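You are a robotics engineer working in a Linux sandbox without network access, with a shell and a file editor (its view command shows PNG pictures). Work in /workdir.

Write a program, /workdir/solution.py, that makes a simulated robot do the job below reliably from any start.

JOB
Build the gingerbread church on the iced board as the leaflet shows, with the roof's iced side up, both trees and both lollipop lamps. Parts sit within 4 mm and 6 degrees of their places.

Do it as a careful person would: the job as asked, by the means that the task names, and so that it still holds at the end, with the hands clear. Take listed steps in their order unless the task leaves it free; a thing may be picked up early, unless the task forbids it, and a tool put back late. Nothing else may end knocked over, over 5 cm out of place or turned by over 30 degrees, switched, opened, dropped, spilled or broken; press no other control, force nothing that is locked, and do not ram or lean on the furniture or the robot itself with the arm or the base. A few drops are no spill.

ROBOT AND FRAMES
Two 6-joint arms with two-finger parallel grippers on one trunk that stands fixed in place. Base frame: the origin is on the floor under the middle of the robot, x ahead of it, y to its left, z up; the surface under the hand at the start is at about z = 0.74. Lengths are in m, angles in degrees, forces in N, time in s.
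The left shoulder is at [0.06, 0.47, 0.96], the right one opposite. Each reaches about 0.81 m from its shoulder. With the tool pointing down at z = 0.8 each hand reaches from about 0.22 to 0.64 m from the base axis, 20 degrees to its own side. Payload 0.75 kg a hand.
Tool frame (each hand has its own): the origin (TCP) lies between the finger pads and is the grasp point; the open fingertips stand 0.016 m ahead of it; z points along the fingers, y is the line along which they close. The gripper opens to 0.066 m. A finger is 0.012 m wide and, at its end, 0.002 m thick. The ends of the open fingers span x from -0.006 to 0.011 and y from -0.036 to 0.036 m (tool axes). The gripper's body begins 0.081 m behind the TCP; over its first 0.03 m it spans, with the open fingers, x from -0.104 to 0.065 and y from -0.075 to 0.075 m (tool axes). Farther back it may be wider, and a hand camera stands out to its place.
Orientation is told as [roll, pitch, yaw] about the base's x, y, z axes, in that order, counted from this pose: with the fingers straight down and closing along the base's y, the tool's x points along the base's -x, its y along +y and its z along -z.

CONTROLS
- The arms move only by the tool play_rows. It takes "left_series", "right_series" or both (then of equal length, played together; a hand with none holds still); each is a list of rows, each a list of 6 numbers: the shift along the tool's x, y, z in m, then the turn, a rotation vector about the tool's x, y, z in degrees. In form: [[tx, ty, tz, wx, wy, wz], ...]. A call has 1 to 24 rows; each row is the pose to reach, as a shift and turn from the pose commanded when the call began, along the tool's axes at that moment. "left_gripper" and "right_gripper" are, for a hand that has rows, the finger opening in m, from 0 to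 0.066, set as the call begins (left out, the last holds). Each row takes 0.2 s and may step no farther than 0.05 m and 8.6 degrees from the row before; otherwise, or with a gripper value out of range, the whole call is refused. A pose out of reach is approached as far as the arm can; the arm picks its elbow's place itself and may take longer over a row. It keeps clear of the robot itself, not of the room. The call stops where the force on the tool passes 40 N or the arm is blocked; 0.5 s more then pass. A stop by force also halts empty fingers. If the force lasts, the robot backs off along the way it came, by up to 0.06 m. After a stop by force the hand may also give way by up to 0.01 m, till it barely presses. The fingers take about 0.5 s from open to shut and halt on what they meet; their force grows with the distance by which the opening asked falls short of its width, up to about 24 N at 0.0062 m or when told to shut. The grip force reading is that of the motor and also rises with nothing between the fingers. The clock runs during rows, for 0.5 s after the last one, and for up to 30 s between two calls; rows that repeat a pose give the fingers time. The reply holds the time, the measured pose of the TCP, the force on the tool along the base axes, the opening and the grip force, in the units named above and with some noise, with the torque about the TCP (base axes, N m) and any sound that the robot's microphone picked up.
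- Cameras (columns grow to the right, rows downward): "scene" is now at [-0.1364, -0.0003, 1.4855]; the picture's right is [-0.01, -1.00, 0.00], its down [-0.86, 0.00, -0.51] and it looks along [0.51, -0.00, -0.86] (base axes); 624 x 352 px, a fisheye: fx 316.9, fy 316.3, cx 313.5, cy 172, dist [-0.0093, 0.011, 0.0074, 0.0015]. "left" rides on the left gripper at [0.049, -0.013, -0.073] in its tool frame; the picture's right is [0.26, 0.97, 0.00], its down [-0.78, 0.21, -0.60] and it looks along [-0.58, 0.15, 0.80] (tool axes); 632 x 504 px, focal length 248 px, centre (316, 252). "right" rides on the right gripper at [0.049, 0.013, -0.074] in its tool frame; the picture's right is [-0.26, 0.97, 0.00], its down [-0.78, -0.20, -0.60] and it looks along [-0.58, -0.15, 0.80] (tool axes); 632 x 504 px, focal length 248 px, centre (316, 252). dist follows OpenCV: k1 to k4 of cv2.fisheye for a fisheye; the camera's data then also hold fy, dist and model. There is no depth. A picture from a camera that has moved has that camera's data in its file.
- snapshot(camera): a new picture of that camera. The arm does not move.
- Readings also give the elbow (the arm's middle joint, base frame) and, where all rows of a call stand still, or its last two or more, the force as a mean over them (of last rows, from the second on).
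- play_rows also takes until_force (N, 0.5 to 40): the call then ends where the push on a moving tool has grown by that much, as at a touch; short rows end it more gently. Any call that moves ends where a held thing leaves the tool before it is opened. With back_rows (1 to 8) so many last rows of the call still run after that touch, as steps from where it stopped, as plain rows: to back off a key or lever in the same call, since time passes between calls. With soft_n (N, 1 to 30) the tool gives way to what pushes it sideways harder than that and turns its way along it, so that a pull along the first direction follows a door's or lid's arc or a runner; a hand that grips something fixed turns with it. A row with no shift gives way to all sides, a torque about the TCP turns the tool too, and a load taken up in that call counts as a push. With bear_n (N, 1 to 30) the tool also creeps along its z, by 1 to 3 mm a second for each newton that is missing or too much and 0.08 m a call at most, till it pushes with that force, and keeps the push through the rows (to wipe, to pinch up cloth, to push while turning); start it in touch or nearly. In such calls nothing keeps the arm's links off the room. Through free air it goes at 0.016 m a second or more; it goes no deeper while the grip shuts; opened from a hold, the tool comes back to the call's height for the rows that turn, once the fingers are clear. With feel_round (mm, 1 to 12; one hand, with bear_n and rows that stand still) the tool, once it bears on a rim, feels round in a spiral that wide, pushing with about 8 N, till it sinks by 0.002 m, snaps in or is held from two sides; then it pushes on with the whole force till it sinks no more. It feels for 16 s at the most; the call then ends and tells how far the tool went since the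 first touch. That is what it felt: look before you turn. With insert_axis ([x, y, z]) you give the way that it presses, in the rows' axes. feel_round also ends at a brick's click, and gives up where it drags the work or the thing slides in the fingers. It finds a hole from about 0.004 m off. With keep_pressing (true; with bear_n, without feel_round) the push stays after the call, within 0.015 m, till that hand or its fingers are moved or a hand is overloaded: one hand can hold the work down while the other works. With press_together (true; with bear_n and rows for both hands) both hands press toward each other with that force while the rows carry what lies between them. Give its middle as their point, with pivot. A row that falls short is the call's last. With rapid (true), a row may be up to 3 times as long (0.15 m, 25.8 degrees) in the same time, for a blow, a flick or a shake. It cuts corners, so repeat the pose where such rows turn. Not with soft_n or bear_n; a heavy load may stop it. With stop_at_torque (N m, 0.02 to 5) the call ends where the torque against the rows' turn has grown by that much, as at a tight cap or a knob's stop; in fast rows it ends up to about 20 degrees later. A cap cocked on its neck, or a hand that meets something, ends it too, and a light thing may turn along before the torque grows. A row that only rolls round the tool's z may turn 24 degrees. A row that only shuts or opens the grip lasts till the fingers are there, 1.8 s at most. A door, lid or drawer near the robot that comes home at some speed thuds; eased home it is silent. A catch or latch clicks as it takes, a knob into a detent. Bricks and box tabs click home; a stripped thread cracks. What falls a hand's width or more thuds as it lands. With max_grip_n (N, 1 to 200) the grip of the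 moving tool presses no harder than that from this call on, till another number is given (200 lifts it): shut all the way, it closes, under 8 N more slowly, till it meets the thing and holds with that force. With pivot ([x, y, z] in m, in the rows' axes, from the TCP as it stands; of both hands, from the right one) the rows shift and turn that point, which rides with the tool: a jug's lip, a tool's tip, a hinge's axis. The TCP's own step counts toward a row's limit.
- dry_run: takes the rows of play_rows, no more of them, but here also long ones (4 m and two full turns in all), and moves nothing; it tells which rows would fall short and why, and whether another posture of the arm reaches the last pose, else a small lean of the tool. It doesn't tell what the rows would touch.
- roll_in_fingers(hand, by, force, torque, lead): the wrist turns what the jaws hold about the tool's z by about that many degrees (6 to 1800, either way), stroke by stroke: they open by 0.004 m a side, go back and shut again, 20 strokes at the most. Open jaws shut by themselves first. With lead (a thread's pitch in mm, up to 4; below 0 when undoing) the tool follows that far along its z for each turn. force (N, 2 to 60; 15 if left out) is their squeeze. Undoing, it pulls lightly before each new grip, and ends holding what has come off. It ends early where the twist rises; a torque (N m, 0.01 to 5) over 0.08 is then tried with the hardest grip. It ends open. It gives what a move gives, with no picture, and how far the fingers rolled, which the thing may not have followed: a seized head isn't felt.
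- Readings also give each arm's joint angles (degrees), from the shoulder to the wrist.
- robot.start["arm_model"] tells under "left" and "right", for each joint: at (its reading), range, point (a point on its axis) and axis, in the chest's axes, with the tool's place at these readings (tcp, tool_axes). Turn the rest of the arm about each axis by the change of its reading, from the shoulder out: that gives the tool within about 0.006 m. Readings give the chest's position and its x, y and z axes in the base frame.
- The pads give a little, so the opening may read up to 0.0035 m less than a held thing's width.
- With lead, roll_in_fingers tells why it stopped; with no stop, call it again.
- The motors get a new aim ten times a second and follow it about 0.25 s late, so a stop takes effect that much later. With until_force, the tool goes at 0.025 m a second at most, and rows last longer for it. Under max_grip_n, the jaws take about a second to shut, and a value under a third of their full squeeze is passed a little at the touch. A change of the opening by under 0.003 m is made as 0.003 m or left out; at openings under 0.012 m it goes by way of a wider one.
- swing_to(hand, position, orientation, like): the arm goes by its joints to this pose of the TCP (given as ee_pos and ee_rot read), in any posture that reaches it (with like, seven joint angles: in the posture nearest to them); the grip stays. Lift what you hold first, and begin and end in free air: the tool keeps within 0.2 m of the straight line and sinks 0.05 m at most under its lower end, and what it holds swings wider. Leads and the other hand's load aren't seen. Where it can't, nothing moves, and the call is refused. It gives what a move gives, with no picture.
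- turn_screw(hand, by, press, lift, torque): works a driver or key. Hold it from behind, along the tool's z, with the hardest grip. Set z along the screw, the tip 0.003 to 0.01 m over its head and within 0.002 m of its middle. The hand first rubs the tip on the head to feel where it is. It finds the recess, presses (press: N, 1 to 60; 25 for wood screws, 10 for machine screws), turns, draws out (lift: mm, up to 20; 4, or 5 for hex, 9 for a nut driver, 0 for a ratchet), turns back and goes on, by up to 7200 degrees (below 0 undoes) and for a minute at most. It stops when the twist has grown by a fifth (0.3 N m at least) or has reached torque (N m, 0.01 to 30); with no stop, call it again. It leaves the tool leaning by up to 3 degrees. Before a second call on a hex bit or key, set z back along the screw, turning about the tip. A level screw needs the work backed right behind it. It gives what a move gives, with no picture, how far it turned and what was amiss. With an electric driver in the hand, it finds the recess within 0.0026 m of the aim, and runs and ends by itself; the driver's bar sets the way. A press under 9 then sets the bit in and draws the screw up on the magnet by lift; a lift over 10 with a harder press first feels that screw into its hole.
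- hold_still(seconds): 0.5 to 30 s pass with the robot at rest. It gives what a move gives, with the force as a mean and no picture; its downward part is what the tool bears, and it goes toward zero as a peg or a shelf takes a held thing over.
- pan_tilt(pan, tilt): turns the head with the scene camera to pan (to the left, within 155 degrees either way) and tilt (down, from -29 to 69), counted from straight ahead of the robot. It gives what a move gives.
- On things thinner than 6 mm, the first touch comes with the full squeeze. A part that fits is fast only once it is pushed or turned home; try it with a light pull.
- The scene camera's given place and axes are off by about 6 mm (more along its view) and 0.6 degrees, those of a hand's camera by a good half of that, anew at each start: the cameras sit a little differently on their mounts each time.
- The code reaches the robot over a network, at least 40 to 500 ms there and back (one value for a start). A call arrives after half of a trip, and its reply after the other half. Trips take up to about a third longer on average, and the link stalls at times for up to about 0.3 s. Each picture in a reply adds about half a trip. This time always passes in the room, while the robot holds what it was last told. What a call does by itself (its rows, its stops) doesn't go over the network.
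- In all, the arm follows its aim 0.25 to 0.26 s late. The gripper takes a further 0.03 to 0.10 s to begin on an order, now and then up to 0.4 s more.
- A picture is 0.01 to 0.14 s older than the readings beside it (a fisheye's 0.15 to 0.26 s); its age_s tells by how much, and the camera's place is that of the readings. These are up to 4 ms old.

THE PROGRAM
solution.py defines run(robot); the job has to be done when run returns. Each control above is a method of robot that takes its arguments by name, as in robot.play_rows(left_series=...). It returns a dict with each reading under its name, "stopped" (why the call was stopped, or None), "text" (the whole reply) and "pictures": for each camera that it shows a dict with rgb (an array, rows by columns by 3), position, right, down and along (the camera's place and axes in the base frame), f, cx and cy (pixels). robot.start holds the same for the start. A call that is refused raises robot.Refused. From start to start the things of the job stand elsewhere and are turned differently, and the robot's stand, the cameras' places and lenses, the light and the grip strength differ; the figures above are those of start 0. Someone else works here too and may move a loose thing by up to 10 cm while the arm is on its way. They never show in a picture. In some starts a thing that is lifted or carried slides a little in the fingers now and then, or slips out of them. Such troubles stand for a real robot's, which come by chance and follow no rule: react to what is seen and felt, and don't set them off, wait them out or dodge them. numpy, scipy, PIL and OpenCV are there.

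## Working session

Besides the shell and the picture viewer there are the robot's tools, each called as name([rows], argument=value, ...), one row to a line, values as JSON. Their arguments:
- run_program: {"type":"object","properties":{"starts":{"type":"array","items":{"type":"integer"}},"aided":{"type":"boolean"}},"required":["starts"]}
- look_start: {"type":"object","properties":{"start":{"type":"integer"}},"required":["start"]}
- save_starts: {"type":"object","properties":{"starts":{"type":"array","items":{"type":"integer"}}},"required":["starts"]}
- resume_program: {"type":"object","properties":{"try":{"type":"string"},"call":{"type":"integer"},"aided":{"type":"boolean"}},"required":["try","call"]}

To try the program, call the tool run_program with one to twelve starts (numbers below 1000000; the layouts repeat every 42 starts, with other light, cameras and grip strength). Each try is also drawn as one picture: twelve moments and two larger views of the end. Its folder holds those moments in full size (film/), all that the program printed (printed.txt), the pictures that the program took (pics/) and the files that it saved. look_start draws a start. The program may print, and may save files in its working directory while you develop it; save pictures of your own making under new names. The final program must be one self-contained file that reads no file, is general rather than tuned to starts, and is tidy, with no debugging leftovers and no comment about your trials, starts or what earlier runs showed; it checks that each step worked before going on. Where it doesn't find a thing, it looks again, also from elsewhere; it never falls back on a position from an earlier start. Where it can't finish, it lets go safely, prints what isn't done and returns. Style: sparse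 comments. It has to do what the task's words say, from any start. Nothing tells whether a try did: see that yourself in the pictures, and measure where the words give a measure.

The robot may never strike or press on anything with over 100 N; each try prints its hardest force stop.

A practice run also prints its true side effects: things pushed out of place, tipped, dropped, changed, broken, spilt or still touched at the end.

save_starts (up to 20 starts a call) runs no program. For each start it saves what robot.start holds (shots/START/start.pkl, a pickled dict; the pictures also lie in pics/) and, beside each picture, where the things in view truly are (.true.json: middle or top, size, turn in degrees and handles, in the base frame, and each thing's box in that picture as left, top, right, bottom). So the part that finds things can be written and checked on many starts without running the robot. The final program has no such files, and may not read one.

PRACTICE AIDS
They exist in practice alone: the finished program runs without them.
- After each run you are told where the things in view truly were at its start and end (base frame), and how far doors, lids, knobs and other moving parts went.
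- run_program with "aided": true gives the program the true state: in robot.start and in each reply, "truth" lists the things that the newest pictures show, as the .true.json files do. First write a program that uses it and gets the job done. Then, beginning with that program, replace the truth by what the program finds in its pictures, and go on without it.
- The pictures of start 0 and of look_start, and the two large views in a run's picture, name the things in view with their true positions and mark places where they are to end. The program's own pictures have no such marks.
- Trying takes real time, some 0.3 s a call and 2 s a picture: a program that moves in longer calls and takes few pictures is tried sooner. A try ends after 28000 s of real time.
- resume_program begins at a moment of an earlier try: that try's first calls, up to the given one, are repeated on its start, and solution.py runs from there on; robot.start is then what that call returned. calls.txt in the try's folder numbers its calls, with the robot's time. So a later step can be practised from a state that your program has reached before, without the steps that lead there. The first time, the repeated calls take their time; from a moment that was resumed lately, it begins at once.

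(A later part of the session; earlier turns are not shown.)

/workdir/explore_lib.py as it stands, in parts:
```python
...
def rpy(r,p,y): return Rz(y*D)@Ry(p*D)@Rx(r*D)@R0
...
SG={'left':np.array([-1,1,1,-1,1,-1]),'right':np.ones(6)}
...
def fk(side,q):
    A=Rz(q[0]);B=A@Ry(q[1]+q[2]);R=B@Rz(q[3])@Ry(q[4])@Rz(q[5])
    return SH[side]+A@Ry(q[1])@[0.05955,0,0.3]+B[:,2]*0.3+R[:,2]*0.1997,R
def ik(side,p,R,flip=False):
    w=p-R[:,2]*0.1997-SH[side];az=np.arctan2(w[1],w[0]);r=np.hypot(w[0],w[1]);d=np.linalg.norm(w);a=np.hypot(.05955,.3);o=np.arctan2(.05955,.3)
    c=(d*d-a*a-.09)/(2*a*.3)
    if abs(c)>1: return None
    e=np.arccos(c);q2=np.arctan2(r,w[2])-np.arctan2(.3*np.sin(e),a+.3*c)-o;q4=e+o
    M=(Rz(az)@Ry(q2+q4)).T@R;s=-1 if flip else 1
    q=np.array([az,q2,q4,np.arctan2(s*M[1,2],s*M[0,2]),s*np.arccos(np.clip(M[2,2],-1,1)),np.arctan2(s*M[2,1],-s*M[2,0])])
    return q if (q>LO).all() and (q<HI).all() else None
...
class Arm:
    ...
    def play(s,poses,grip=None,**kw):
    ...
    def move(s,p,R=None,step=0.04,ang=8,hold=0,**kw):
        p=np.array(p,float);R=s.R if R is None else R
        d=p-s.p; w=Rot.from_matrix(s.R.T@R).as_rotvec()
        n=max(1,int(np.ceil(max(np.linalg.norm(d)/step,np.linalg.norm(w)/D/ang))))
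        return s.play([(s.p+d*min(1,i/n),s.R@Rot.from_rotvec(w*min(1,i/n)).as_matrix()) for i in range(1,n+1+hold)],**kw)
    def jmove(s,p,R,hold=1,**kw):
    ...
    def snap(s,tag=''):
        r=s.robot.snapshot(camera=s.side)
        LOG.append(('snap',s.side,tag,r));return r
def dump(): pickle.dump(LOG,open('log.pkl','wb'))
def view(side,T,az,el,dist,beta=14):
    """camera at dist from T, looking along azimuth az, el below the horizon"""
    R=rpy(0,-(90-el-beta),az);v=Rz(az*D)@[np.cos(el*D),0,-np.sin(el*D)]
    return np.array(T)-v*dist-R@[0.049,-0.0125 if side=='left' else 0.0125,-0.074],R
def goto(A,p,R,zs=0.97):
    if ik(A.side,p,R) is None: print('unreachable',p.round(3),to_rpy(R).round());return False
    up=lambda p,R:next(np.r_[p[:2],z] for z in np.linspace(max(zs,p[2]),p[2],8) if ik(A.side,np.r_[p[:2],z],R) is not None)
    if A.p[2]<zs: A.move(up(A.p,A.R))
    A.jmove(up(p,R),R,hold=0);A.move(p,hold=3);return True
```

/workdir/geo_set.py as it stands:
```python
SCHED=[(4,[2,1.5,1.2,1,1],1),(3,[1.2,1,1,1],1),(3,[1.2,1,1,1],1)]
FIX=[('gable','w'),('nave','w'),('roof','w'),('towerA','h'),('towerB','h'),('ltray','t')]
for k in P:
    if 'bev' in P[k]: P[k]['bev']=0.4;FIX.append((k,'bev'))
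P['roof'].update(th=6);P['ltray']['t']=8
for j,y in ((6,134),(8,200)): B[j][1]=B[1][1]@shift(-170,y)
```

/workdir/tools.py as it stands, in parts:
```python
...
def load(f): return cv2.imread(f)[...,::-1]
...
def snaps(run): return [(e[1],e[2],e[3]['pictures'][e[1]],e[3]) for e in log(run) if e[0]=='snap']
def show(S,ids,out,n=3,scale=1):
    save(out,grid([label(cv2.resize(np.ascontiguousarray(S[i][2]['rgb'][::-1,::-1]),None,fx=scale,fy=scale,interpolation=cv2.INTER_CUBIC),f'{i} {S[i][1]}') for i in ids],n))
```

View /workdir/tmp/a.png

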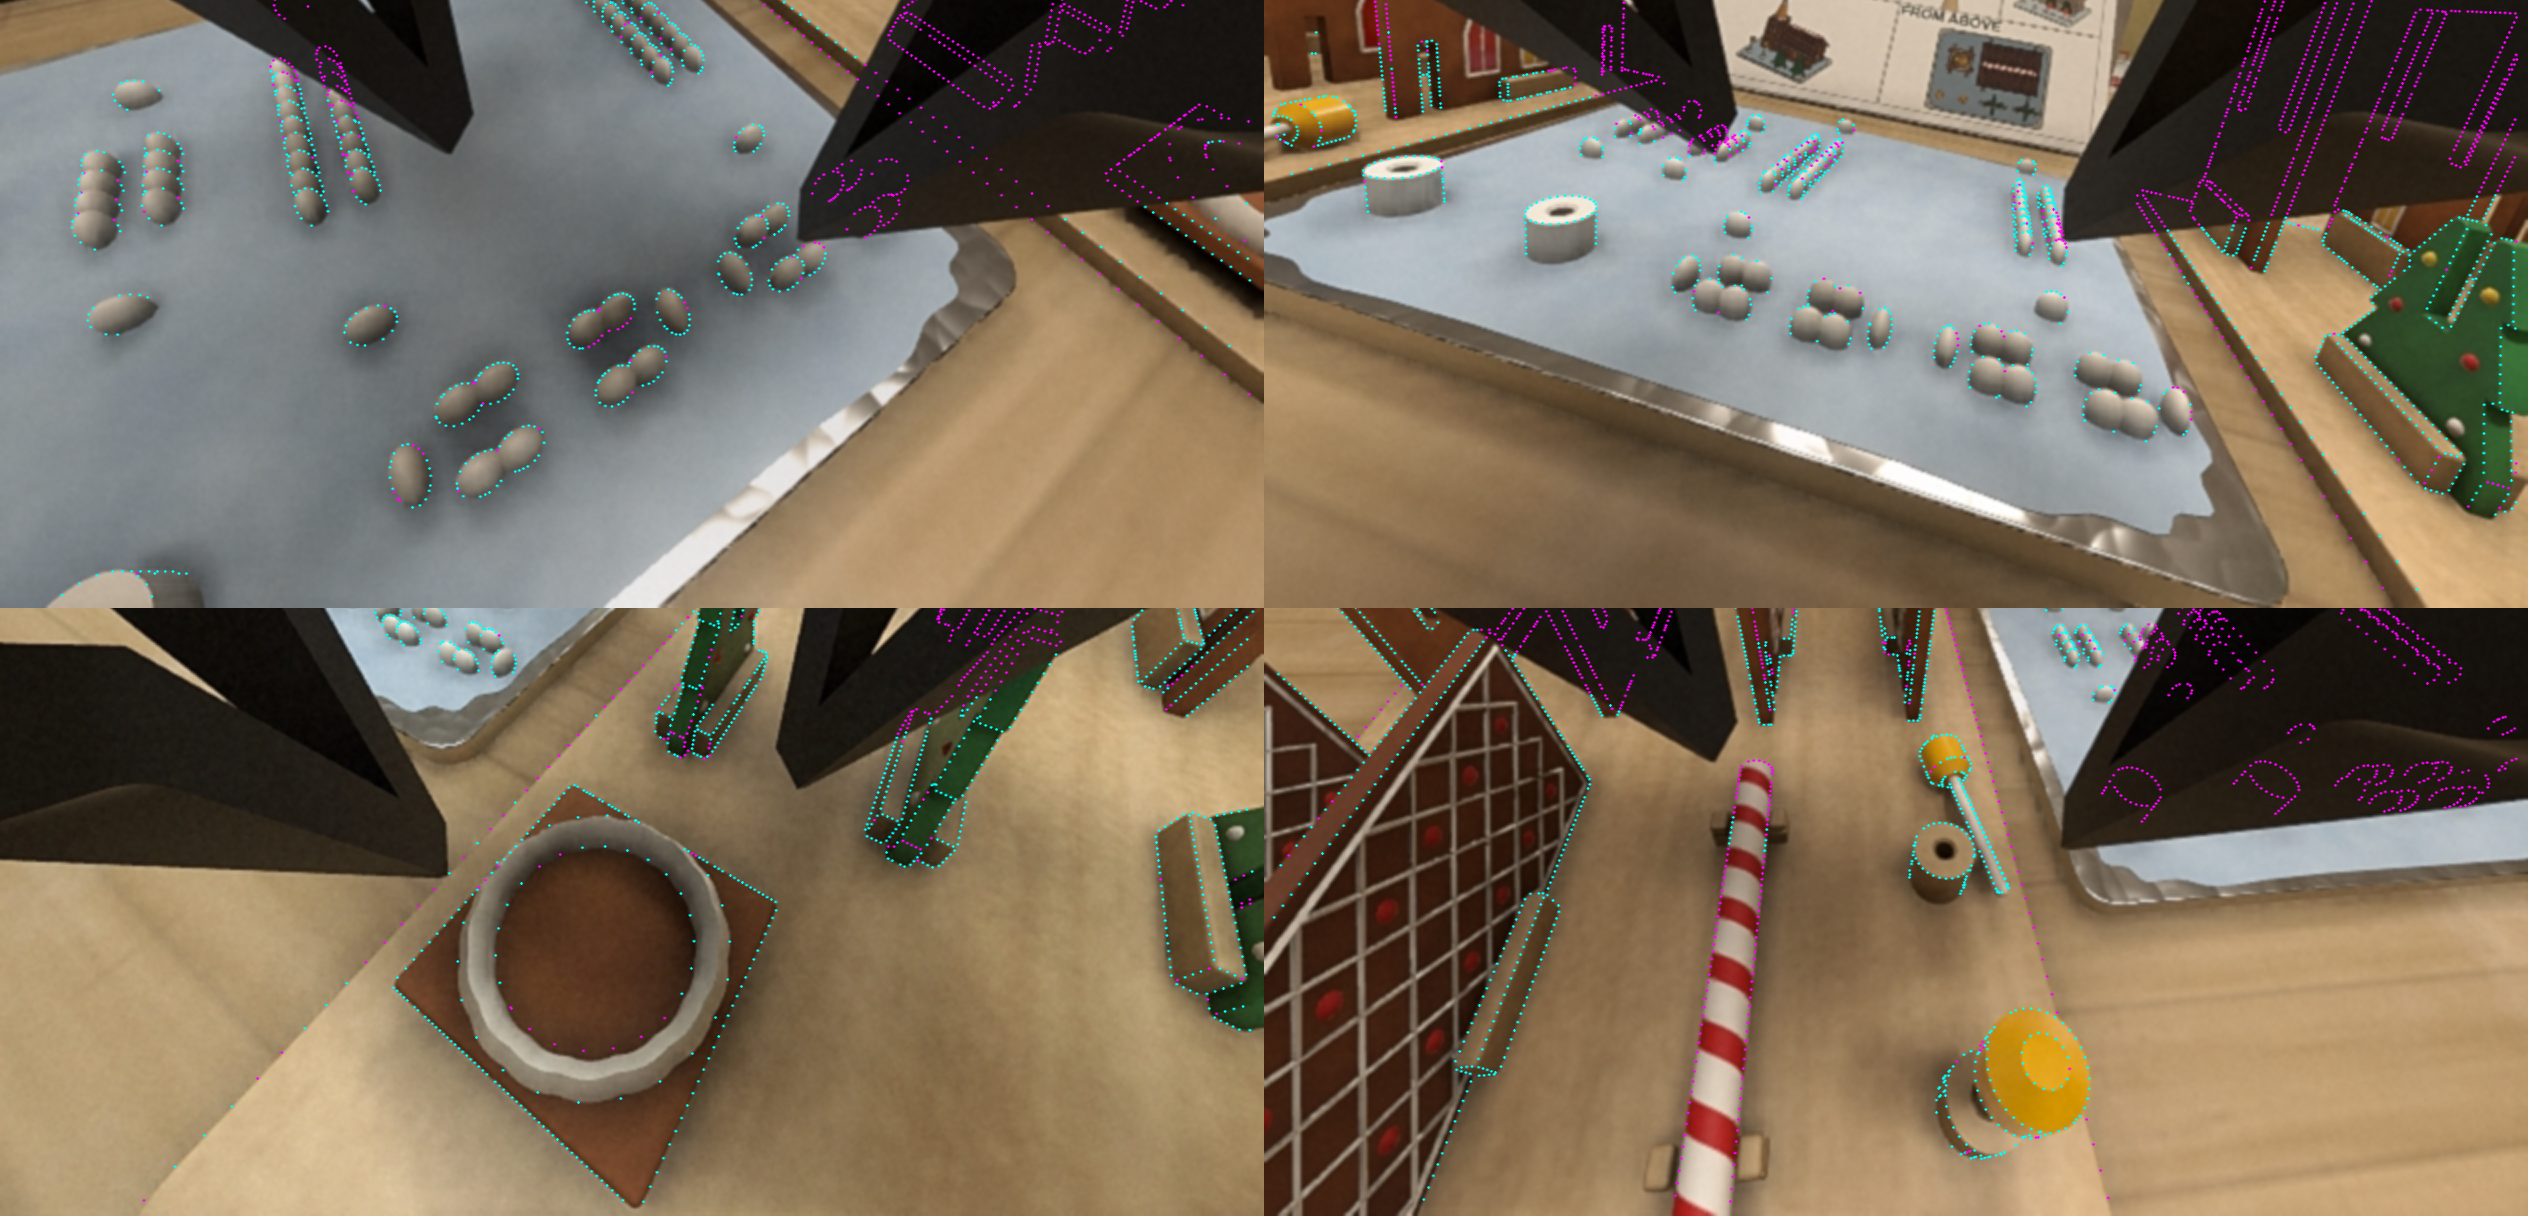

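```bash
cd /workdir
cat > exp.py <<'EOF'
def run(robot):
    L=Arm(robot,'left');out=[]
    L.p=np.array([0.42,0.15,0.88]);L.R=rpy(0,-25,-10)
    r=robot.swing_to(hand='left',position=list(L.p),orientation=[0,-25,-10])
    q0=ik('left',L.p,L.R)
    def go(tag,ds):
        r=L.play([fk('left',q0+np.array(d)*D) for d in ds]);out.append((tag,r['clock'],q0+np.array(ds[-1])*D,r))
    one=np.ones(6)
    go('pre',[-2*one,-2*one]);go('pre',[-one*1,0*one])
    for i in range(1,13): go('up',[one*0.07*i])
    for i in range(1,25): go('down',[one*(0.84-0.1*i)])
    for i in range(6): go('hold',[one*(0.84-2.4)])
    for k in range(3):
        go('pre',[-3*one]*2);go('slow',[one*(-3+0.25*i) for i in range(1,13)]);go('hold',[0*one])
        go('pre',[3*one]*2);go('slow',[one*(3-0.25*i) for i in range(1,13)]);go('hold',[0*one])
    for i in range(1,7): go('big',[one*(-0.3*i)])
    pickle.dump(out,open('out.pkl','wb'))
EOF
cat explore_lib.py exp.py > solution.py
cat > an.py <<'EOF'
from explore_lib import *;import sys
np.set_printoptions(suppress=True,linewidth=200,precision=2)
o=pickle.load(open(f'runs/{sys.argv[1]}/out.pkl','rb'));q0=o[1][2]
for tag,t,qc,r in o:
    q=ik('left',np.array(r['left_ee_pos']),rpy(*r['left_ee_rot']))
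    print('%5s %5.1f %5.2f'%(tag,t,(qc-q0)[0]/D),' '.join('%5.2f'%v for v in (q-q0)/D),'|',' '.join('%5.2f'%v for v in (qc-q)/D))
EOF
```

```text
(no output)
```

run_program(starts=[7], aided=true)

```text
start 7: the program crashed; ended at 40 s after 49 calls; force stops 0; side effects: none; picture: runs/012_start7/film.png
truly, at the start (base frame, m): iced cake board middle [0.405, 0.13, 0.751], turned -90.0 degrees; gingerbread gable middle [0.46, 0.53, 0.804], turned 0.0 degrees; nave wall middle [0.46, 0.396, 0.781], turned 0.0 degrees; roof panel middle [0.29, 0.53, 0.785], turned 0.0 degrees; tower wall middle [0.492, -0.068, 0.81], turned 4.0 degrees; tower wall middle [0.502, -0.202, 0.81], turned 4.0 degrees; cookie tree half middle [0.377, -0.076, 0.779], turned 4.0 degrees; cookie tree half middle [0.387, -0.21, 0.785], turned 4.0 degrees; lollipop middle [0.282, 0.341, 0.757], turned 164.0 degrees; gingerbread gable middle [0.46, 0.464, 0.804], turned 0.0 degrees; nave wall middle [0.46, 0.33, 0.781], turned 0.0 degrees; roof panel middle [0.29, 0.464, 0.785], turned 0.0 degrees; tower wall middle [0.497, -0.134, 0.81], turned 4.0 degrees; tower wall middle [0.507, -0.267, 0.81], turned 4.0 degrees; cookie tree half middle [0.382, -0.142, 0.779], turned 4.0 degrees; cookie tree half middle [0.392, -0.276, 0.785], turned 4.0 degrees
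truly, at the end (base frame, m): iced cake board middle [0.405, 0.13, 0.751], turned -90.0 degrees; gingerbread gable middle [0.46, 0.53, 0.804], turned 0.0 degrees; nave wall middle [0.46, 0.396, 0.781], turned 0.0 degrees; roof panel middle [0.29, 0.53, 0.785], turned 0.0 degrees; tower wall middle [0.492, -0.068, 0.81], turned 4.0 degrees; tower wall middle [0.502, -0.202, 0.81], turned 4.0 degrees; cookie tree half middle [0.377, -0.076, 0.779], turned 4.0 degrees; cookie tree half middle [0.387, -0.21, 0.785], turned 4.0 degrees; lollipop middle [0.282, 0.341, 0.757], turned 164.0 degrees; gingerbread gable middle [0.46, 0.464, 0.804], turned 0.0 degrees; nave wall middle [0.46, 0.33, 0.781], turned 0.0 degrees; roof panel middle [0.29, 0.464, 0.785], turned 0.0 degrees; tower wall middle [0.497, -0.134, 0.81], turned 4.0 degrees; tower wall middle [0.507, -0.267, 0.81], turned 4.0 degrees; cookie tree half middle [0.382, -0.142, 0.779], turned 4.0 degrees; cookie tree half middle [0.392, -0.276, 0.785], turned 4.0 degrees
Traceback (most recent call last):
  File "solution.py", line 85, in run
    go('pre',[3*one]*2);go('slow',[one*(3-0.25*i) for i in range(1,13)]);go('hold',[0*one])
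    ~~^^^^^^^^^^^^^^^^^
  File "solution.py", line 77, in go
    r=L.play([fk('left',q0+np.array(d)*D) for d in ds]);out.append((tag,r['clock'],q0+np.array(ds[-1])*D,r))
  File "solution.py", line 38, in play
    s.last=s.robot.play_rows(**a,**kw)
           ~~~~~~~~~~~~~~~~~^^^^^^^^^^
Refused: row 1 steps farther than a row can; nothing moved
```

```bash
cd /workdir; python3 an.py 012_start7
```

```text
Traceback (most recent call last):
  File "/workdir/an.py", line 3, in <module>
    o=pickle.load(open(f'runs/{sys.argv[1]}/out.pkl','rb'));q0=o[1][2]
                  ~~~~^^^^^^^^^^^^^^^^^^^^^^^^^^^^^^^^^^^^
FileNotFoundError: [Errno 2] No such file or directory: 'runs/012_start7/out.pkl'
```

```bash
cd /workdir; sed -i "s/go('pre',\[-3\*one\]\*2)/go('pre',[-1.5*one,-3*one,-3*one])/; s/go('pre',\[3\*one\]\*2)/go('pre',[1.5*one,3*one,3*one])/" exp.py; cat explore_lib.py exp.py > solution.py; tail -9 solution.py
```

```text
    go('pre',[-2*one,-2*one]);go('pre',[-one*1,0*one])
    for i in range(1,13): go('up',[one*0.07*i])
    for i in range(1,25): go('down',[one*(0.84-0.1*i)])
    for i in range(6): go('hold',[one*(0.84-2.4)])
    for k in range(3):
        go('pre',[-1.5*one,-3*one,-3*one]);go('slow',[one*(-3+0.25*i) for i in range(1,13)]);go('hold',[0*one])
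        go('pre',[1.5*one,3*one,3*one]);go('slow',[one*(3-0.25*i) for i in range(1,13)]);go('hold',[0*one])
    for i in range(1,7): go('big',[one*(-0.3*i)])
    pickle.dump(out,open('out.pkl','wb'))
```

run_program(starts=[7], aided=true)

```text
start 7: the program ran to its end; ended at 70 s after 69 calls; force stops 0; side effects: none; picture: runs/013_start7/film.png
truly, at the start (base frame, m): iced cake board middle [0.405, 0.13, 0.751], turned -90.0 degrees; gingerbread gable middle [0.46, 0.53, 0.804], turned 0.0 degrees; nave wall middle [0.46, 0.396, 0.781], turned 0.0 degrees; roof panel middle [0.29, 0.53, 0.785], turned 0.0 degrees; tower wall middle [0.492, -0.068, 0.81], turned 4.0 degrees; tower wall middle [0.502, -0.202, 0.81], turned 4.0 degrees; cookie tree half middle [0.377, -0.076, 0.779], turned 4.0 degrees; cookie tree half middle [0.387, -0.21, 0.785], turned 4.0 degrees; lollipop middle [0.282, 0.341, 0.757], turned 164.0 degrees; gingerbread gable middle [0.46, 0.464, 0.804], turned 0.0 degrees; nave wall middle [0.46, 0.33, 0.781], turned 0.0 degrees; roof panel middle [0.29, 0.464, 0.785], turned 0.0 degrees; tower wall middle [0.497, -0.134, 0.81], turned 4.0 degrees; tower wall middle [0.507, -0.267, 0.81], turned 4.0 degrees; cookie tree half middle [0.382, -0.142, 0.779], turned 4.0 degrees; cookie tree half middle [0.392, -0.276, 0.785], turned 4.0 degrees
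truly, at the end (base frame, m): iced cake board middle [0.405, 0.13, 0.751], turned -90.0 degrees; gingerbread gable middle [0.46, 0.53, 0.804], turned 0.0 degrees; nave wall middle [0.46, 0.396, 0.781], turned 0.0 degrees; roof panel middle [0.29, 0.53, 0.785], turned 0.0 degrees; tower wall middle [0.492, -0.068, 0.81], turned 4.0 degrees; tower wall middle [0.502, -0.202, 0.81], turned 4.0 degrees; cookie tree half middle [0.377, -0.076, 0.779], turned 4.0 degrees; cookie tree half middle [0.387, -0.21, 0.785], turned 4.0 degrees; lollipop middle [0.282, 0.341, 0.757], turned 164.0 degrees; gingerbread gable middle [0.46, 0.464, 0.804], turned 0.0 degrees; nave wall middle [0.46, 0.33, 0.781], turned 0.0 degrees; roof panel middle [0.29, 0.464, 0.785], turned 0.0 degrees; tower wall middle [0.497, -0.134, 0.81], turned 4.0 degrees; tower wall middle [0.507, -0.267, 0.81], turned 4.0 degrees; cookie tree half middle [0.382, -0.142, 0.779], turned 4.0 degrees; cookie tree half middle [0.392, -0.276, 0.785], turned 4.0 degrees
```

```bash
cd /workdir; python3 an.py $(ls runs | tail -1)
```

```text
  pre   2.7 -2.00 -1.83 -0.28 -1.13 -2.41 -1.87 -1.30 | -0.17 -1.72 -0.87  0.41 -0.13 -0.70
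  pre   3.6  0.00 -0.17  0.34  0.18 -0.46 -0.08 -0.11 |  0.17 -0.34 -0.18  0.46  0.08  0.11
   up   4.4  0.07 -0.18  0.47  0.21 -0.21  0.10 -0.17 |  0.25 -0.40 -0.14  0.28 -0.03  0.24
   up   5.1  0.14 -0.14  0.48  0.32 -0.09  0.21 -0.08 |  0.28 -0.34 -0.18  0.23 -0.07  0.22
   up   5.9  0.21 -0.10  0.67  0.28  0.05  0.46 -0.10 |  0.31 -0.46 -0.07  0.16 -0.25  0.31
   up   6.6  0.28 -0.06  0.65  0.55  0.21  0.27 -0.16 |  0.34 -0.37 -0.27  0.07  0.01  0.44
   up   7.4  0.35  0.01  0.70  0.58  0.21  0.67 -0.11 |  0.34 -0.35 -0.23  0.14 -0.32  0.46
   up   8.1  0.42  0.03  0.69  0.64  0.35  0.56 -0.20 |  0.39 -0.27 -0.22  0.07 -0.14  0.62
   up   8.9  0.49  0.16  0.79  0.65  0.40  0.59  0.39 |  0.33 -0.30 -0.16  0.09 -0.10  0.10
   up   9.6  0.56  0.42  0.78  0.92  0.44  0.44  0.45 |  0.14 -0.22 -0.36  0.12  0.12  0.11
   up  10.4  0.63  0.47  0.89  0.91  0.53  0.70  0.59 |  0.16 -0.26 -0.28  0.10 -0.07  0.04
   up  11.1  0.70  0.43  1.06  0.92  0.78  1.00  0.50 |  0.27 -0.36 -0.22 -0.08 -0.30  0.20
   up  11.9  0.77  0.42  1.06  1.07  1.01  0.82  0.46 |  0.35 -0.29 -0.30 -0.24 -0.05  0.31
   up  12.6  0.84  0.47  1.12  1.29  1.07  0.65  0.47 |  0.37 -0.28 -0.45 -0.23  0.19  0.37
 down  13.4  0.74  0.54  1.02  1.39  0.98  0.91  0.62 |  0.20 -0.28 -0.65 -0.24 -0.17  0.12
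 down  14.1  0.64  0.47  1.12  1.20  0.62  1.26  0.50 |  0.17 -0.48 -0.56  0.02 -0.62  0.14
 down  14.9  0.54  0.52  1.14  1.20  0.56  0.99  0.58 |  0.02 -0.60 -0.66 -0.02 -0.45 -0.04
 down  15.6  0.44  0.53  1.08  1.15  0.47  0.91  0.60 | -0.09 -0.64 -0.71 -0.03 -0.47 -0.16
 down  16.4  0.34  0.50  1.10  0.86  0.05  0.58  0.67 | -0.16 -0.76 -0.52  0.29 -0.24 -0.33
 down  17.1  0.24  0.51  1.11  0.76 -0.06  0.62  0.70 | -0.27 -0.87 -0.52  0.30 -0.38 -0.46
 down  17.9  0.14  0.53  1.15  0.57 -0.26  0.34  0.62 | -0.39 -1.01 -0.43  0.40 -0.20 -0.48
 down  18.6  0.04  0.48  1.14  0.58 -0.24  0.35  0.56 | -0.44 -1.10 -0.54  0.28 -0.31 -0.52
 down  19.4 -0.06  0.19  1.10  0.53 -0.07  0.13 -0.08 | -0.25 -1.16 -0.59  0.01 -0.19  0.02
 down  20.1 -0.16  0.01  1.15  0.45  0.03  0.26 -0.23 | -0.17 -1.31 -0.61 -0.19 -0.42  0.07
 down  20.9 -0.26 -0.15  1.10  0.41 -0.01  0.35 -0.42 | -0.11 -1.36 -0.67 -0.25 -0.61  0.16
 down  21.6 -0.36 -0.14  1.08  0.43 -0.17 -0.47 -0.48 | -0.22 -1.44 -0.79 -0.19  0.11  0.12
 down  22.4 -0.46 -0.26  1.06  0.42 -0.21 -0.30 -0.46 | -0.20 -1.52 -0.88 -0.25 -0.16 -0.00
 down  23.1 -0.56 -0.39  1.06  0.29 -0.34 -0.23 -0.62 | -0.17 -1.62 -0.85 -0.22 -0.33  0.06
 down  23.9 -0.66 -0.46  1.05  0.16 -0.49 -0.34 -0.63 | -0.20 -1.71 -0.82 -0.17 -0.32 -0.03
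 down  24.6 -0.76 -0.53  1.02 -0.01 -0.61 -0.36 -0.55 | -0.23 -1.78 -0.75 -0.15 -0.40 -0.21
 down  25.4 -0.86 -0.63  0.93 -0.16 -0.81 -0.39 -0.70 | -0.23 -1.79 -0.70 -0.05 -0.47 -0.16
 down  26.1 -0.96 -0.72  0.89 -0.45 -1.09 -0.38 -0.65 | -0.24 -1.85 -0.51  0.13 -0.58 -0.31
 down  26.9 -1.06 -0.78  0.73 -0.55 -1.21 -0.50 -0.73 | -0.28 -1.79 -0.51  0.15 -0.56 -0.33
 down  27.6 -1.16 -0.76  0.59 -0.57 -1.49 -0.54 -0.65 | -0.40 -1.75 -0.59  0.33 -0.62 -0.51
 down  28.4 -1.26 -1.08  0.40 -0.69 -1.23 -0.93 -0.95 | -0.18 -1.66 -0.57 -0.03 -0.33 -0.31
 down  29.3 -1.36 -1.22  0.29 -0.75 -1.21 -0.89 -1.23 | -0.14 -1.65 -0.61 -0.15 -0.47 -0.13
 down  30.1 -1.46 -1.26  0.13 -0.78 -1.30 -1.27 -1.41 | -0.20 -1.59 -0.68 -0.16 -0.19 -0.05
 down  31.0 -1.56 -1.40  0.13 -0.96 -1.42 -1.12 -1.40 | -0.16 -1.69 -0.60 -0.14 -0.44 -0.16
 hold  31.8 -1.56 -1.46  0.09 -0.96 -1.28 -1.32 -1.62 | -0.10 -1.65 -0.60 -0.28 -0.24  0.06
 hold  32.5 -1.56 -1.42  0.05 -0.95 -1.40 -1.40 -1.49 | -0.14 -1.61 -0.61 -0.16 -0.16 -0.07
 hold  33.3 -1.56 -1.43  0.05 -0.98 -1.42 -1.36 -1.47 | -0.13 -1.61 -0.58 -0.14 -0.20 -0.09
 hold  34.0 -1.56 -1.45  0.06 -1.03 -1.37 -1.29 -1.61 | -0.11 -1.62 -0.53 -0.19 -0.27  0.05
 hold  34.8 -1.56 -1.48  0.06 -1.06 -1.38 -1.24 -1.62 | -0.08 -1.62 -0.50 -0.18 -0.32  0.06
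 hold  35.5 -1.56 -1.52  0.03 -1.03 -1.23 -1.29 -1.77 | -0.04 -1.59 -0.53 -0.33 -0.27  0.21
  pre  36.7 -3.00 -2.81 -1.58 -2.09 -3.04 -2.54 -2.61 | -0.19 -1.42 -0.91  0.04 -0.46 -0.39
 slow  39.6  0.00 -0.29  0.42  0.05 -0.19 -0.11  0.04 |  0.29 -0.42 -0.05  0.19  0.11 -0.04
 hold  40.4  0.00 -0.31  0.44  0.08 -0.07 -0.08 -0.09 |  0.31 -0.44 -0.08  0.07  0.08  0.09
  pre  41.5  3.00  2.80  3.19  3.38  2.90  3.04  2.31 |  0.20 -0.19 -0.38  0.10 -0.04  0.69
 slow  44.5  0.00  0.15  1.89  0.52 -0.39  0.50 -0.06 | -0.15 -1.89 -0.52  0.39 -0.50  0.06
 hold  45.2  0.00  0.16  1.86  0.50 -0.51  0.46  0.05 | -0.16 -1.86 -0.50  0.51 -0.46 -0.05
  pre  46.4 -3.00 -2.78 -1.06 -2.81 -3.50 -2.16 -2.29 | -0.22 -1.94 -0.19  0.50 -0.84 -0.71
 slow  49.4  0.00 -0.15  0.32  0.03 -0.60  0.02 -0.04 |  0.15 -0.32 -0.03  0.60 -0.02  0.04
 hold  50.1  0.00 -0.16  0.32  0.07 -0.52  0.04 -0.03 |  0.16 -0.32 -0.07  0.52 -0.04  0.03
  pre  51.2  3.00  2.74  3.56  2.87  2.78  3.22  2.68 |  0.26 -0.56  0.13  0.22 -0.22  0.32
 slow  54.3  0.00  0.28  1.56  0.88  0.16  0.23  0.17 | -0.28 -1.56 -0.88 -0.16 -0.23 -0.17
 hold  55.0  0.00  0.26  1.55  0.73 -0.12  0.21  0.22 | -0.26 -1.55 -0.73  0.12 -0.21 -0.22
  pre  56.2 -3.00 -2.75 -1.38 -2.34 -3.18 -2.42 -2.52 | -0.25 -1.62 -0.66  0.18 -0.58 -0.48
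 slow  59.1  0.00 -0.27  0.47  0.26  0.15 -0.16 -0.37 |  0.27 -0.47 -0.26 -0.15  0.16  0.37
 hold  59.9  0.00 -0.24  0.45  0.33  0.13 -0.26 -0.24 |  0.24 -0.45 -0.33 -0.13  0.26  0.24
  pre  61.0  3.00  2.82  3.28  3.09  2.84  3.15  2.80 |  0.18 -0.28 -0.09  0.16 -0.15  0.20
 slow  64.0  0.00  0.08  1.56  0.99  0.43  0.33 -0.15 | -0.08 -1.56 -0.99 -0.43 -0.33  0.15
 hold  64.8  0.00  0.09  1.54  0.95  0.34  0.34 -0.14 | -0.09 -1.54 -0.95 -0.34 -0.34  0.14
  big  65.6 -0.30 -0.10  1.36  0.36 -0.52  0.29 -0.03 | -0.20 -1.66 -0.66  0.22 -0.59 -0.27
  big  66.4 -0.60 -0.37  0.87  0.22 -0.60 -0.45 -0.52 | -0.23 -1.47 -0.82 -0.00 -0.15 -0.08
  big  67.1 -0.90 -0.48  0.76 -0.08 -1.11 -0.55 -0.49 | -0.42 -1.66 -0.82  0.21 -0.35 -0.41
  big  68.0 -1.20 -1.01  0.57 -0.55 -1.27 -0.70 -1.13 | -0.19 -1.77 -0.65  0.07 -0.50 -0.07
  big  68.7 -1.50 -1.15  0.35 -0.90 -1.47 -1.00 -1.12 | -0.35 -1.85 -0.60 -0.03 -0.50 -0.38
  big  69.5 -1.80 -1.54 -0.12 -1.09 -1.75 -1.56 -1.87 | -0.26 -1.68 -0.71 -0.05 -0.24  0.07
```

```bash
cd /workdir; cat > an.py <<'EOF'
from explore_lib import *;import sys
np.set_printoptions(suppress=True,linewidth=200,precision=2)
o=pickle.load(open(f'runs/{sys.argv[1]}/out.pkl','rb'));q0=o[1][2]
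for tag,t,qc,r in o[:32]:
    p,R=fk('left',qc);q=np.array(r['left_joint angles'])[[0,1,3,4,5,6]]*SG['left']
    print('%5s %5.2f'%(tag,(qc-q0)[0]/D),' '.join('%5.2f'%v for v in q-q0/D),'|',' '.join('%5.2f'%v for v in (np.array(r['left_ee_pos'])-p)*1000),'|',' '.join('%5.2f'%v for v in Rot.from_matrix(rpy(*r['left_ee_rot'])@R.T).as_rotvec(degrees=True)))
print(o[3][3]['text'])
EOF
python3 an.py $(ls runs | tail -1)
```

```text
  pre -2.00 -1.80 -0.33 -1.00 -2.40 -1.92 -1.30 | -4.24  6.22 -20.47 |  2.16  1.90 -0.21
  pre  0.00 -0.20  0.37  0.20 -0.50 -0.12 -0.10 | -2.70 -0.60 -4.10 |  0.01  0.61  0.16
   up  0.07 -0.20  0.37  0.30 -0.30  0.08 -0.10 | -2.88 -0.71 -4.32 |  0.16  0.56  0.13
   up  0.14 -0.20  0.47  0.30 -0.10  0.28 -0.10 | -3.15 -0.62 -4.04 |  0.22  0.54  0.07
   up  0.21 -0.10  0.67  0.30 -0.00  0.48 -0.10 | -3.12 -0.53 -4.56 |  0.38  0.59  0.14
   up  0.28 -0.10  0.67  0.50  0.20  0.38 -0.10 | -3.49 -0.65 -4.59 |  0.24  0.49  0.09
   up  0.35 -0.00  0.67  0.60  0.20  0.68 -0.00 | -3.86  0.14 -4.52 |  0.43  0.64  0.26
   up  0.42 -0.00  0.67  0.60  0.30  0.68 -0.00 | -3.62 -0.78 -3.55 |  0.18  0.47  0.27
   up  0.49  0.20  0.77  0.70  0.30  0.68  0.50 | -3.07 -0.80 -3.49 |  0.33  0.41 -0.16
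   up  0.56  0.40  0.77  0.90  0.40  0.48  0.60 | -2.53  0.48 -3.73 |  0.21  0.42 -0.01
   up  0.63  0.40  0.87  0.90  0.60  0.78  0.60 | -2.58  0.66 -3.77 |  0.38  0.46 -0.04
   up  0.70  0.40  1.07  1.00  0.80  0.98  0.60 | -3.03  0.74 -4.32 |  0.64  0.49 -0.03
   up  0.77  0.40  1.07  1.10  0.90  0.88  0.60 | -3.07 -0.08 -3.87 |  0.49  0.29 -0.18
   up  0.84  0.50  1.07  1.30  1.00  0.68  0.60 | -3.51 -0.31 -4.42 |  0.37  0.29 -0.23
 down  0.74  0.50  1.07  1.40  1.00  0.98  0.60 | -3.85  2.80 -5.68 |  0.91  0.56 -0.17
 down  0.64  0.50  1.07  1.20  0.50  1.18  0.70 | -4.69  3.90 -7.34 |  1.21  1.00  0.18
 down  0.54  0.50  1.07  1.20  0.50  0.98  0.70 | -4.11  5.00 -8.81 |  1.33  1.05  0.08
 down  0.44  0.50  1.07  1.10  0.40  0.98  0.70 | -3.73  6.00 -9.38 |  1.46  1.10  0.09
 down  0.34  0.50  1.07  0.90  0.10  0.58  0.70 | -2.95  4.70 -9.56 |  1.11  1.14  0.10
 down  0.24  0.50  1.07  0.70 -0.00  0.68  0.70 | -2.65  5.89 -10.55 |  1.35  1.27  0.15
 down  0.14  0.50  1.17  0.60 -0.30  0.38  0.70 | -1.65  5.68 -11.14 |  1.19  1.27  0.23
 down  0.04  0.50  1.07  0.60 -0.40  0.38  0.70 | -1.84  7.07 -12.54 |  1.52  1.39  0.22
 down -0.06  0.20  1.07  0.50 -0.10  0.18 -0.00 | -2.43  6.05 -13.04 |  1.43  1.27  0.35
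 down -0.16 -0.00  1.07  0.50 -0.10  0.28 -0.00 | -3.01  6.73 -14.46 |  1.85  1.36  0.27
 down -0.26 -0.20  1.07  0.40 -0.00  0.38 -0.40 | -3.78  7.31 -15.38 |  2.09  1.49  0.32
 down -0.36 -0.20  1.07  0.40 -0.20 -0.32 -0.40 | -2.85  6.28 -16.20 |  1.63  1.33  0.18
 down -0.46 -0.30  1.07  0.40 -0.30 -0.22 -0.40 | -3.60  7.56 -17.63 |  2.07  1.52  0.11
 down -0.56 -0.40  1.07  0.30 -0.40 -0.32 -0.50 | -3.96  7.82 -18.47 |  2.21  1.66  0.22
 down -0.66 -0.50  1.07  0.10 -0.50 -0.32 -0.50 | -3.80  7.79 -19.11 |  2.26  1.71  0.18
 down -0.76 -0.60  0.97 -0.00 -0.70 -0.32 -0.50 | -3.54  7.95 -19.47 |  2.39  1.74  0.09
 down -0.86 -0.60  0.97 -0.20 -0.90 -0.32 -0.50 | -3.57  7.81 -19.42 |  2.35  1.81  0.21
 down -0.96 -0.70  0.77 -0.40 -1.10 -0.42 -0.50 | -3.19  7.27 -19.19 |  2.30  1.88  0.23
clock: 5.1
left_ee_pos: [0.417, 0.1516, 0.874]
left_ee_rot: [0.6, -24.2, -10.2]
left_ft_force: [0.0, -0.5, 1.2]
left_torque: [-0.07, 0.0, 0.03]
left_opening: 0.0661
left_gripper_force: 0.0
left_joint angles: [48.0, 20.5, 0.0, 102.6, -23.7, 40.2, 53.9]
left_elbow: [0.1681, 0.35, 1.2199]
right_ee_pos: [0.2807, -0.069, 1.0598]
right_ee_rot: [-1.1, 0.3, 0.3]
right_ft_force: [-0.5, -0.3, -0.3]
right_torque: [0.06, 0.01, 0.01]
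right_opening: 0.0661
right_gripper_force: 0.0
right_joint angles: [61.3, 21.3, 0.0, 60.7, -0.2, 99.1, 60.9]
right_elbow: [0.139, -0.3261, 1.218]
left joints allow a turn about the tool's z of: [230.0, -120.0]
chest position: [-0.0, -0.0, 0.9601]
chest axes: [[1.0, 0.0, 0.0], [0.0, 1.0, 0.0], [0.0, 0.0, 1.0]]
head pan, tilt: [5.2, 68.8]
```

```bash
cd /workdir; cat > exp.py <<'EOF'
def run(robot):
    L=Arm(robot,'left');Rr=Arm(robot,'right')
    Rr.jmove([0.28,-0.25,1.05],rpy(0,-10,30));L.jmove([0.3,0.25,1.0],rpy(0,-10,0))
    B=[0.409,0.14,0.75]
    for az,el in ((-70,75),(-20,60),(10,75),(-90,55)):
        if goto(L,*view('left',B,az,el,0.22)): L.snap('board')
    goto(L,np.array([0.3,0.35,1.0]),rpy(0,-10,0))
    for az,el in ((70,60),(40,50),(85,45),(55,70)):
        if goto(Rr,*view('right',[0.38,0.08,0.75],az,el,0.26)): Rr.snap('board')
    Rr.jmove([0.28,-0.25,1.05],rpy(0,-10,30))
    p=np.array([0.36,-0.03,0.90]);R=rpy(0,-72,-80);q=ik('left',p,R);print(q/D)
    q[5]=-165*D;L.jmove(p+[0,0,.05],fk('left',q)[1],grip=0.03);L.move(p)
    for az,dist,tgt,angs in ((15,0.235,p+[-0.01,0.07,0.02],range(-165,166,30)),(25,0.15,p+[0,0.005,0],range(150,-166,-45))):
        Rr.jmove(*view('right',tgt,az,78,dist,beta=6),hold=3)
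        for a in angs:
            q[5]=a*D;L.jmove(*fk('left',q),hold=3);Rr.snap('turn')
    Rr.move(Rr.p+[0,-0.15,0.03])
    goto(L,np.array([0.36,0.14,0.85]),rpy(0,30,-90),zs=0.9)
    for g in (0.066,0.045,0.03,0.018,0.0):
        L.move(L.p,hold=4,grip=g);L.snap('finger')
    dump()
EOF
cat explore_lib.py exp.py > solution.py; python3 -c "
from explore_lib import *
p=np.array([0.36,-0.03,0.90]);print(ik('left',p,rpy(0,-72,-80))/D)
for az,dist,tgt in ((15,0.235,p+[-0.01,0.07,0.02]),(25,0.15,p+[0,0.005,0])):
    v=view('right',tgt,az,78,dist,beta=6);print(v[0],ik('right',*v))
print(ik('left',np.array([0.36,0.14,0.85]),rpy(0,30,-90)))
"
```

```text
[ -49.5289006    31.89830203  105.69657273 -129.45099294   38.6516853
  146.80270688]
[0.36058345 0.02989488 1.08139196] None
[ 0.38819412 -0.02564509  0.97824941] [ 0.95331855  0.6798224   0.82096166 -0.051699    1.54972132  0.51571976]
[-0.96146913  0.74803695  1.22142403  0.29047447  1.61249089  0.5561187 ]
```

```bash
cd /workdir; sed -i 's/p=np.array(\[0.36,-0.03,0.90\])/p=np.array([0.33,-0.12,0.90])/; s/((15,0.235,p+\[-0.01,0.07,0.02\]/((25,0.235,p+[-0.01,0.07,0.02]/; s/az,78,dist,beta=6/az,72,dist,beta=8/' exp.py; cat explore_lib.py exp.py > solution.py; python3 -c "
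from explore_lib import *
p=np.array([0.33,-0.12,0.90]);print(ik('left',p,rpy(0,-72,-80))/D)
for az,dist,tgt in ((25,0.235,p+[-0.01,0.07,0.02]),(25,0.15,p+[0,0.005,0])):
    v=view('right',tgt,az,72,dist,beta=8);print(v[0],ik('right',*v))
"
```

```text
[ -59.53606627   39.5186819    90.22866261 -134.96827179   28.03264675
  145.11232853]
[ 0.314848   -0.06619464  1.07913127] [ 1.04962233  0.3282806   1.0716258  -0.10015039  1.5983417   0.60333585]
[ 0.34865348 -0.12009396  0.97829146] [ 0.91633904  0.23981818  1.54020843 -0.08588811  1.20765025  0.50433846]
```

run_program(starts=[35], aided=true)

```text
start 35: the program ran to its end; ended at 127 s after 94 calls; force stops 0; side effects: none; picture: runs/014_start35/film.png
truly, at the start (base frame, m): iced cake board middle [0.409, 0.14, 0.751], turned -90.0 degrees; gingerbread gable middle [0.46, 0.53, 0.804], turned 0.0 degrees; nave wall middle [0.46, 0.396, 0.781], turned 0.0 degrees; roof panel middle [0.29, 0.53, 0.785], turned 0.0 degrees; tower wall middle [0.482, -0.058, 0.81], turned -1.0 degrees; tower wall middle [0.481, -0.192, 0.81], turned -1.0 degrees; cookie tree half middle [0.367, -0.057, 0.779], turned -1.0 degrees; cookie tree half middle [0.366, -0.191, 0.785], turned -1.0 degrees; lollipop middle [0.25, 0.33, 0.782], turned -90.0 degrees; gingerbread gable middle [0.46, 0.464, 0.804], turned 0.0 degrees; nave wall middle [0.46, 0.33, 0.781], turned 0.0 degrees; roof panel middle [0.29, 0.464, 0.785], turned 0.0 degrees; tower wall middle [0.481, -0.124, 0.81], turned -1.0 degrees; tower wall middle [0.48, -0.258, 0.81], turned -1.0 degrees; cookie tree half middle [0.366, -0.123, 0.779], turned -1.0 degrees; cookie tree half middle [0.365, -0.257, 0.785], turned -1.0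 degrees
truly, at the end (base frame, m): iced cake board middle [0.409, 0.14, 0.751], turned -90.0 degrees; gingerbread gable middle [0.46, 0.53, 0.804], turned 0.0 degrees; nave wall middle [0.46, 0.396, 0.781], turned 0.0 degrees; roof panel middle [0.29, 0.53, 0.785], turned 0.0 degrees; tower wall middle [0.482, -0.058, 0.81], turned -1.0 degrees; tower wall middle [0.481, -0.192, 0.81], turned -1.0 degrees; cookie tree half middle [0.367, -0.057, 0.779], turned -1.0 degrees; cookie tree half middle [0.366, -0.191, 0.785], turned -1.0 degrees; lollipop middle [0.25, 0.33, 0.782], turned -90.0 degrees; gingerbread gable middle [0.46, 0.464, 0.804], turned 0.0 degrees; nave wall middle [0.46, 0.33, 0.781], turned 0.0 degrees; roof panel middle [0.29, 0.464, 0.785], turned 0.0 degrees; tower wall middle [0.481, -0.124, 0.81], turned -1.0 degrees; tower wall middle [0.48, -0.258, 0.81], turned -1.0 degrees; cookie tree half middle [0.366, -0.123, 0.779], turned -1.0 degrees; cookie tree half middle [0.365, -0.257, 0.785], turned -1.0 degrees
[ -59.53606627   39.5186819    90.22866261 -134.96827179   28.03264675
  145.11232853]
unreachable [ 0.33 -0.12  0.95] [  66.9816781   -37.78893858 -155.40806766]
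STOP None ['left hand out of reach, approached as far as the arm can: row 12 (row 12: the arm is stretched; short by 0.019 m and 0.0 degrees)']
STOP None ['right hand out of reach, approached as far as the arm can: row 3 (row 3: the arm would meet the other arm; short by 0.007 m and 0.0 degrees)']
```

```bash
cd /workdir; python3 -c "
from tools import *
S=snaps('014_start35');print([s[1] for s in S])
show(S,[8,10,12,14,16,18,20,22,23,25,29,32],'tmp/a.png',n=4,scale=0.75)"
```

```text
['board', 'board', 'board', 'board', 'board', 'board', 'board', 'board', 'turn', 'turn', 'turn', 'turn', 'turn', 'turn', 'turn', 'turn', 'turn', 'turn', 'turn', 'turn', 'turn', 'turn', 'turn', 'turn', 'turn', 'turn', 'turn', 'turn', 'finger', 'finger', 'finger', 'finger', 'finger']
```

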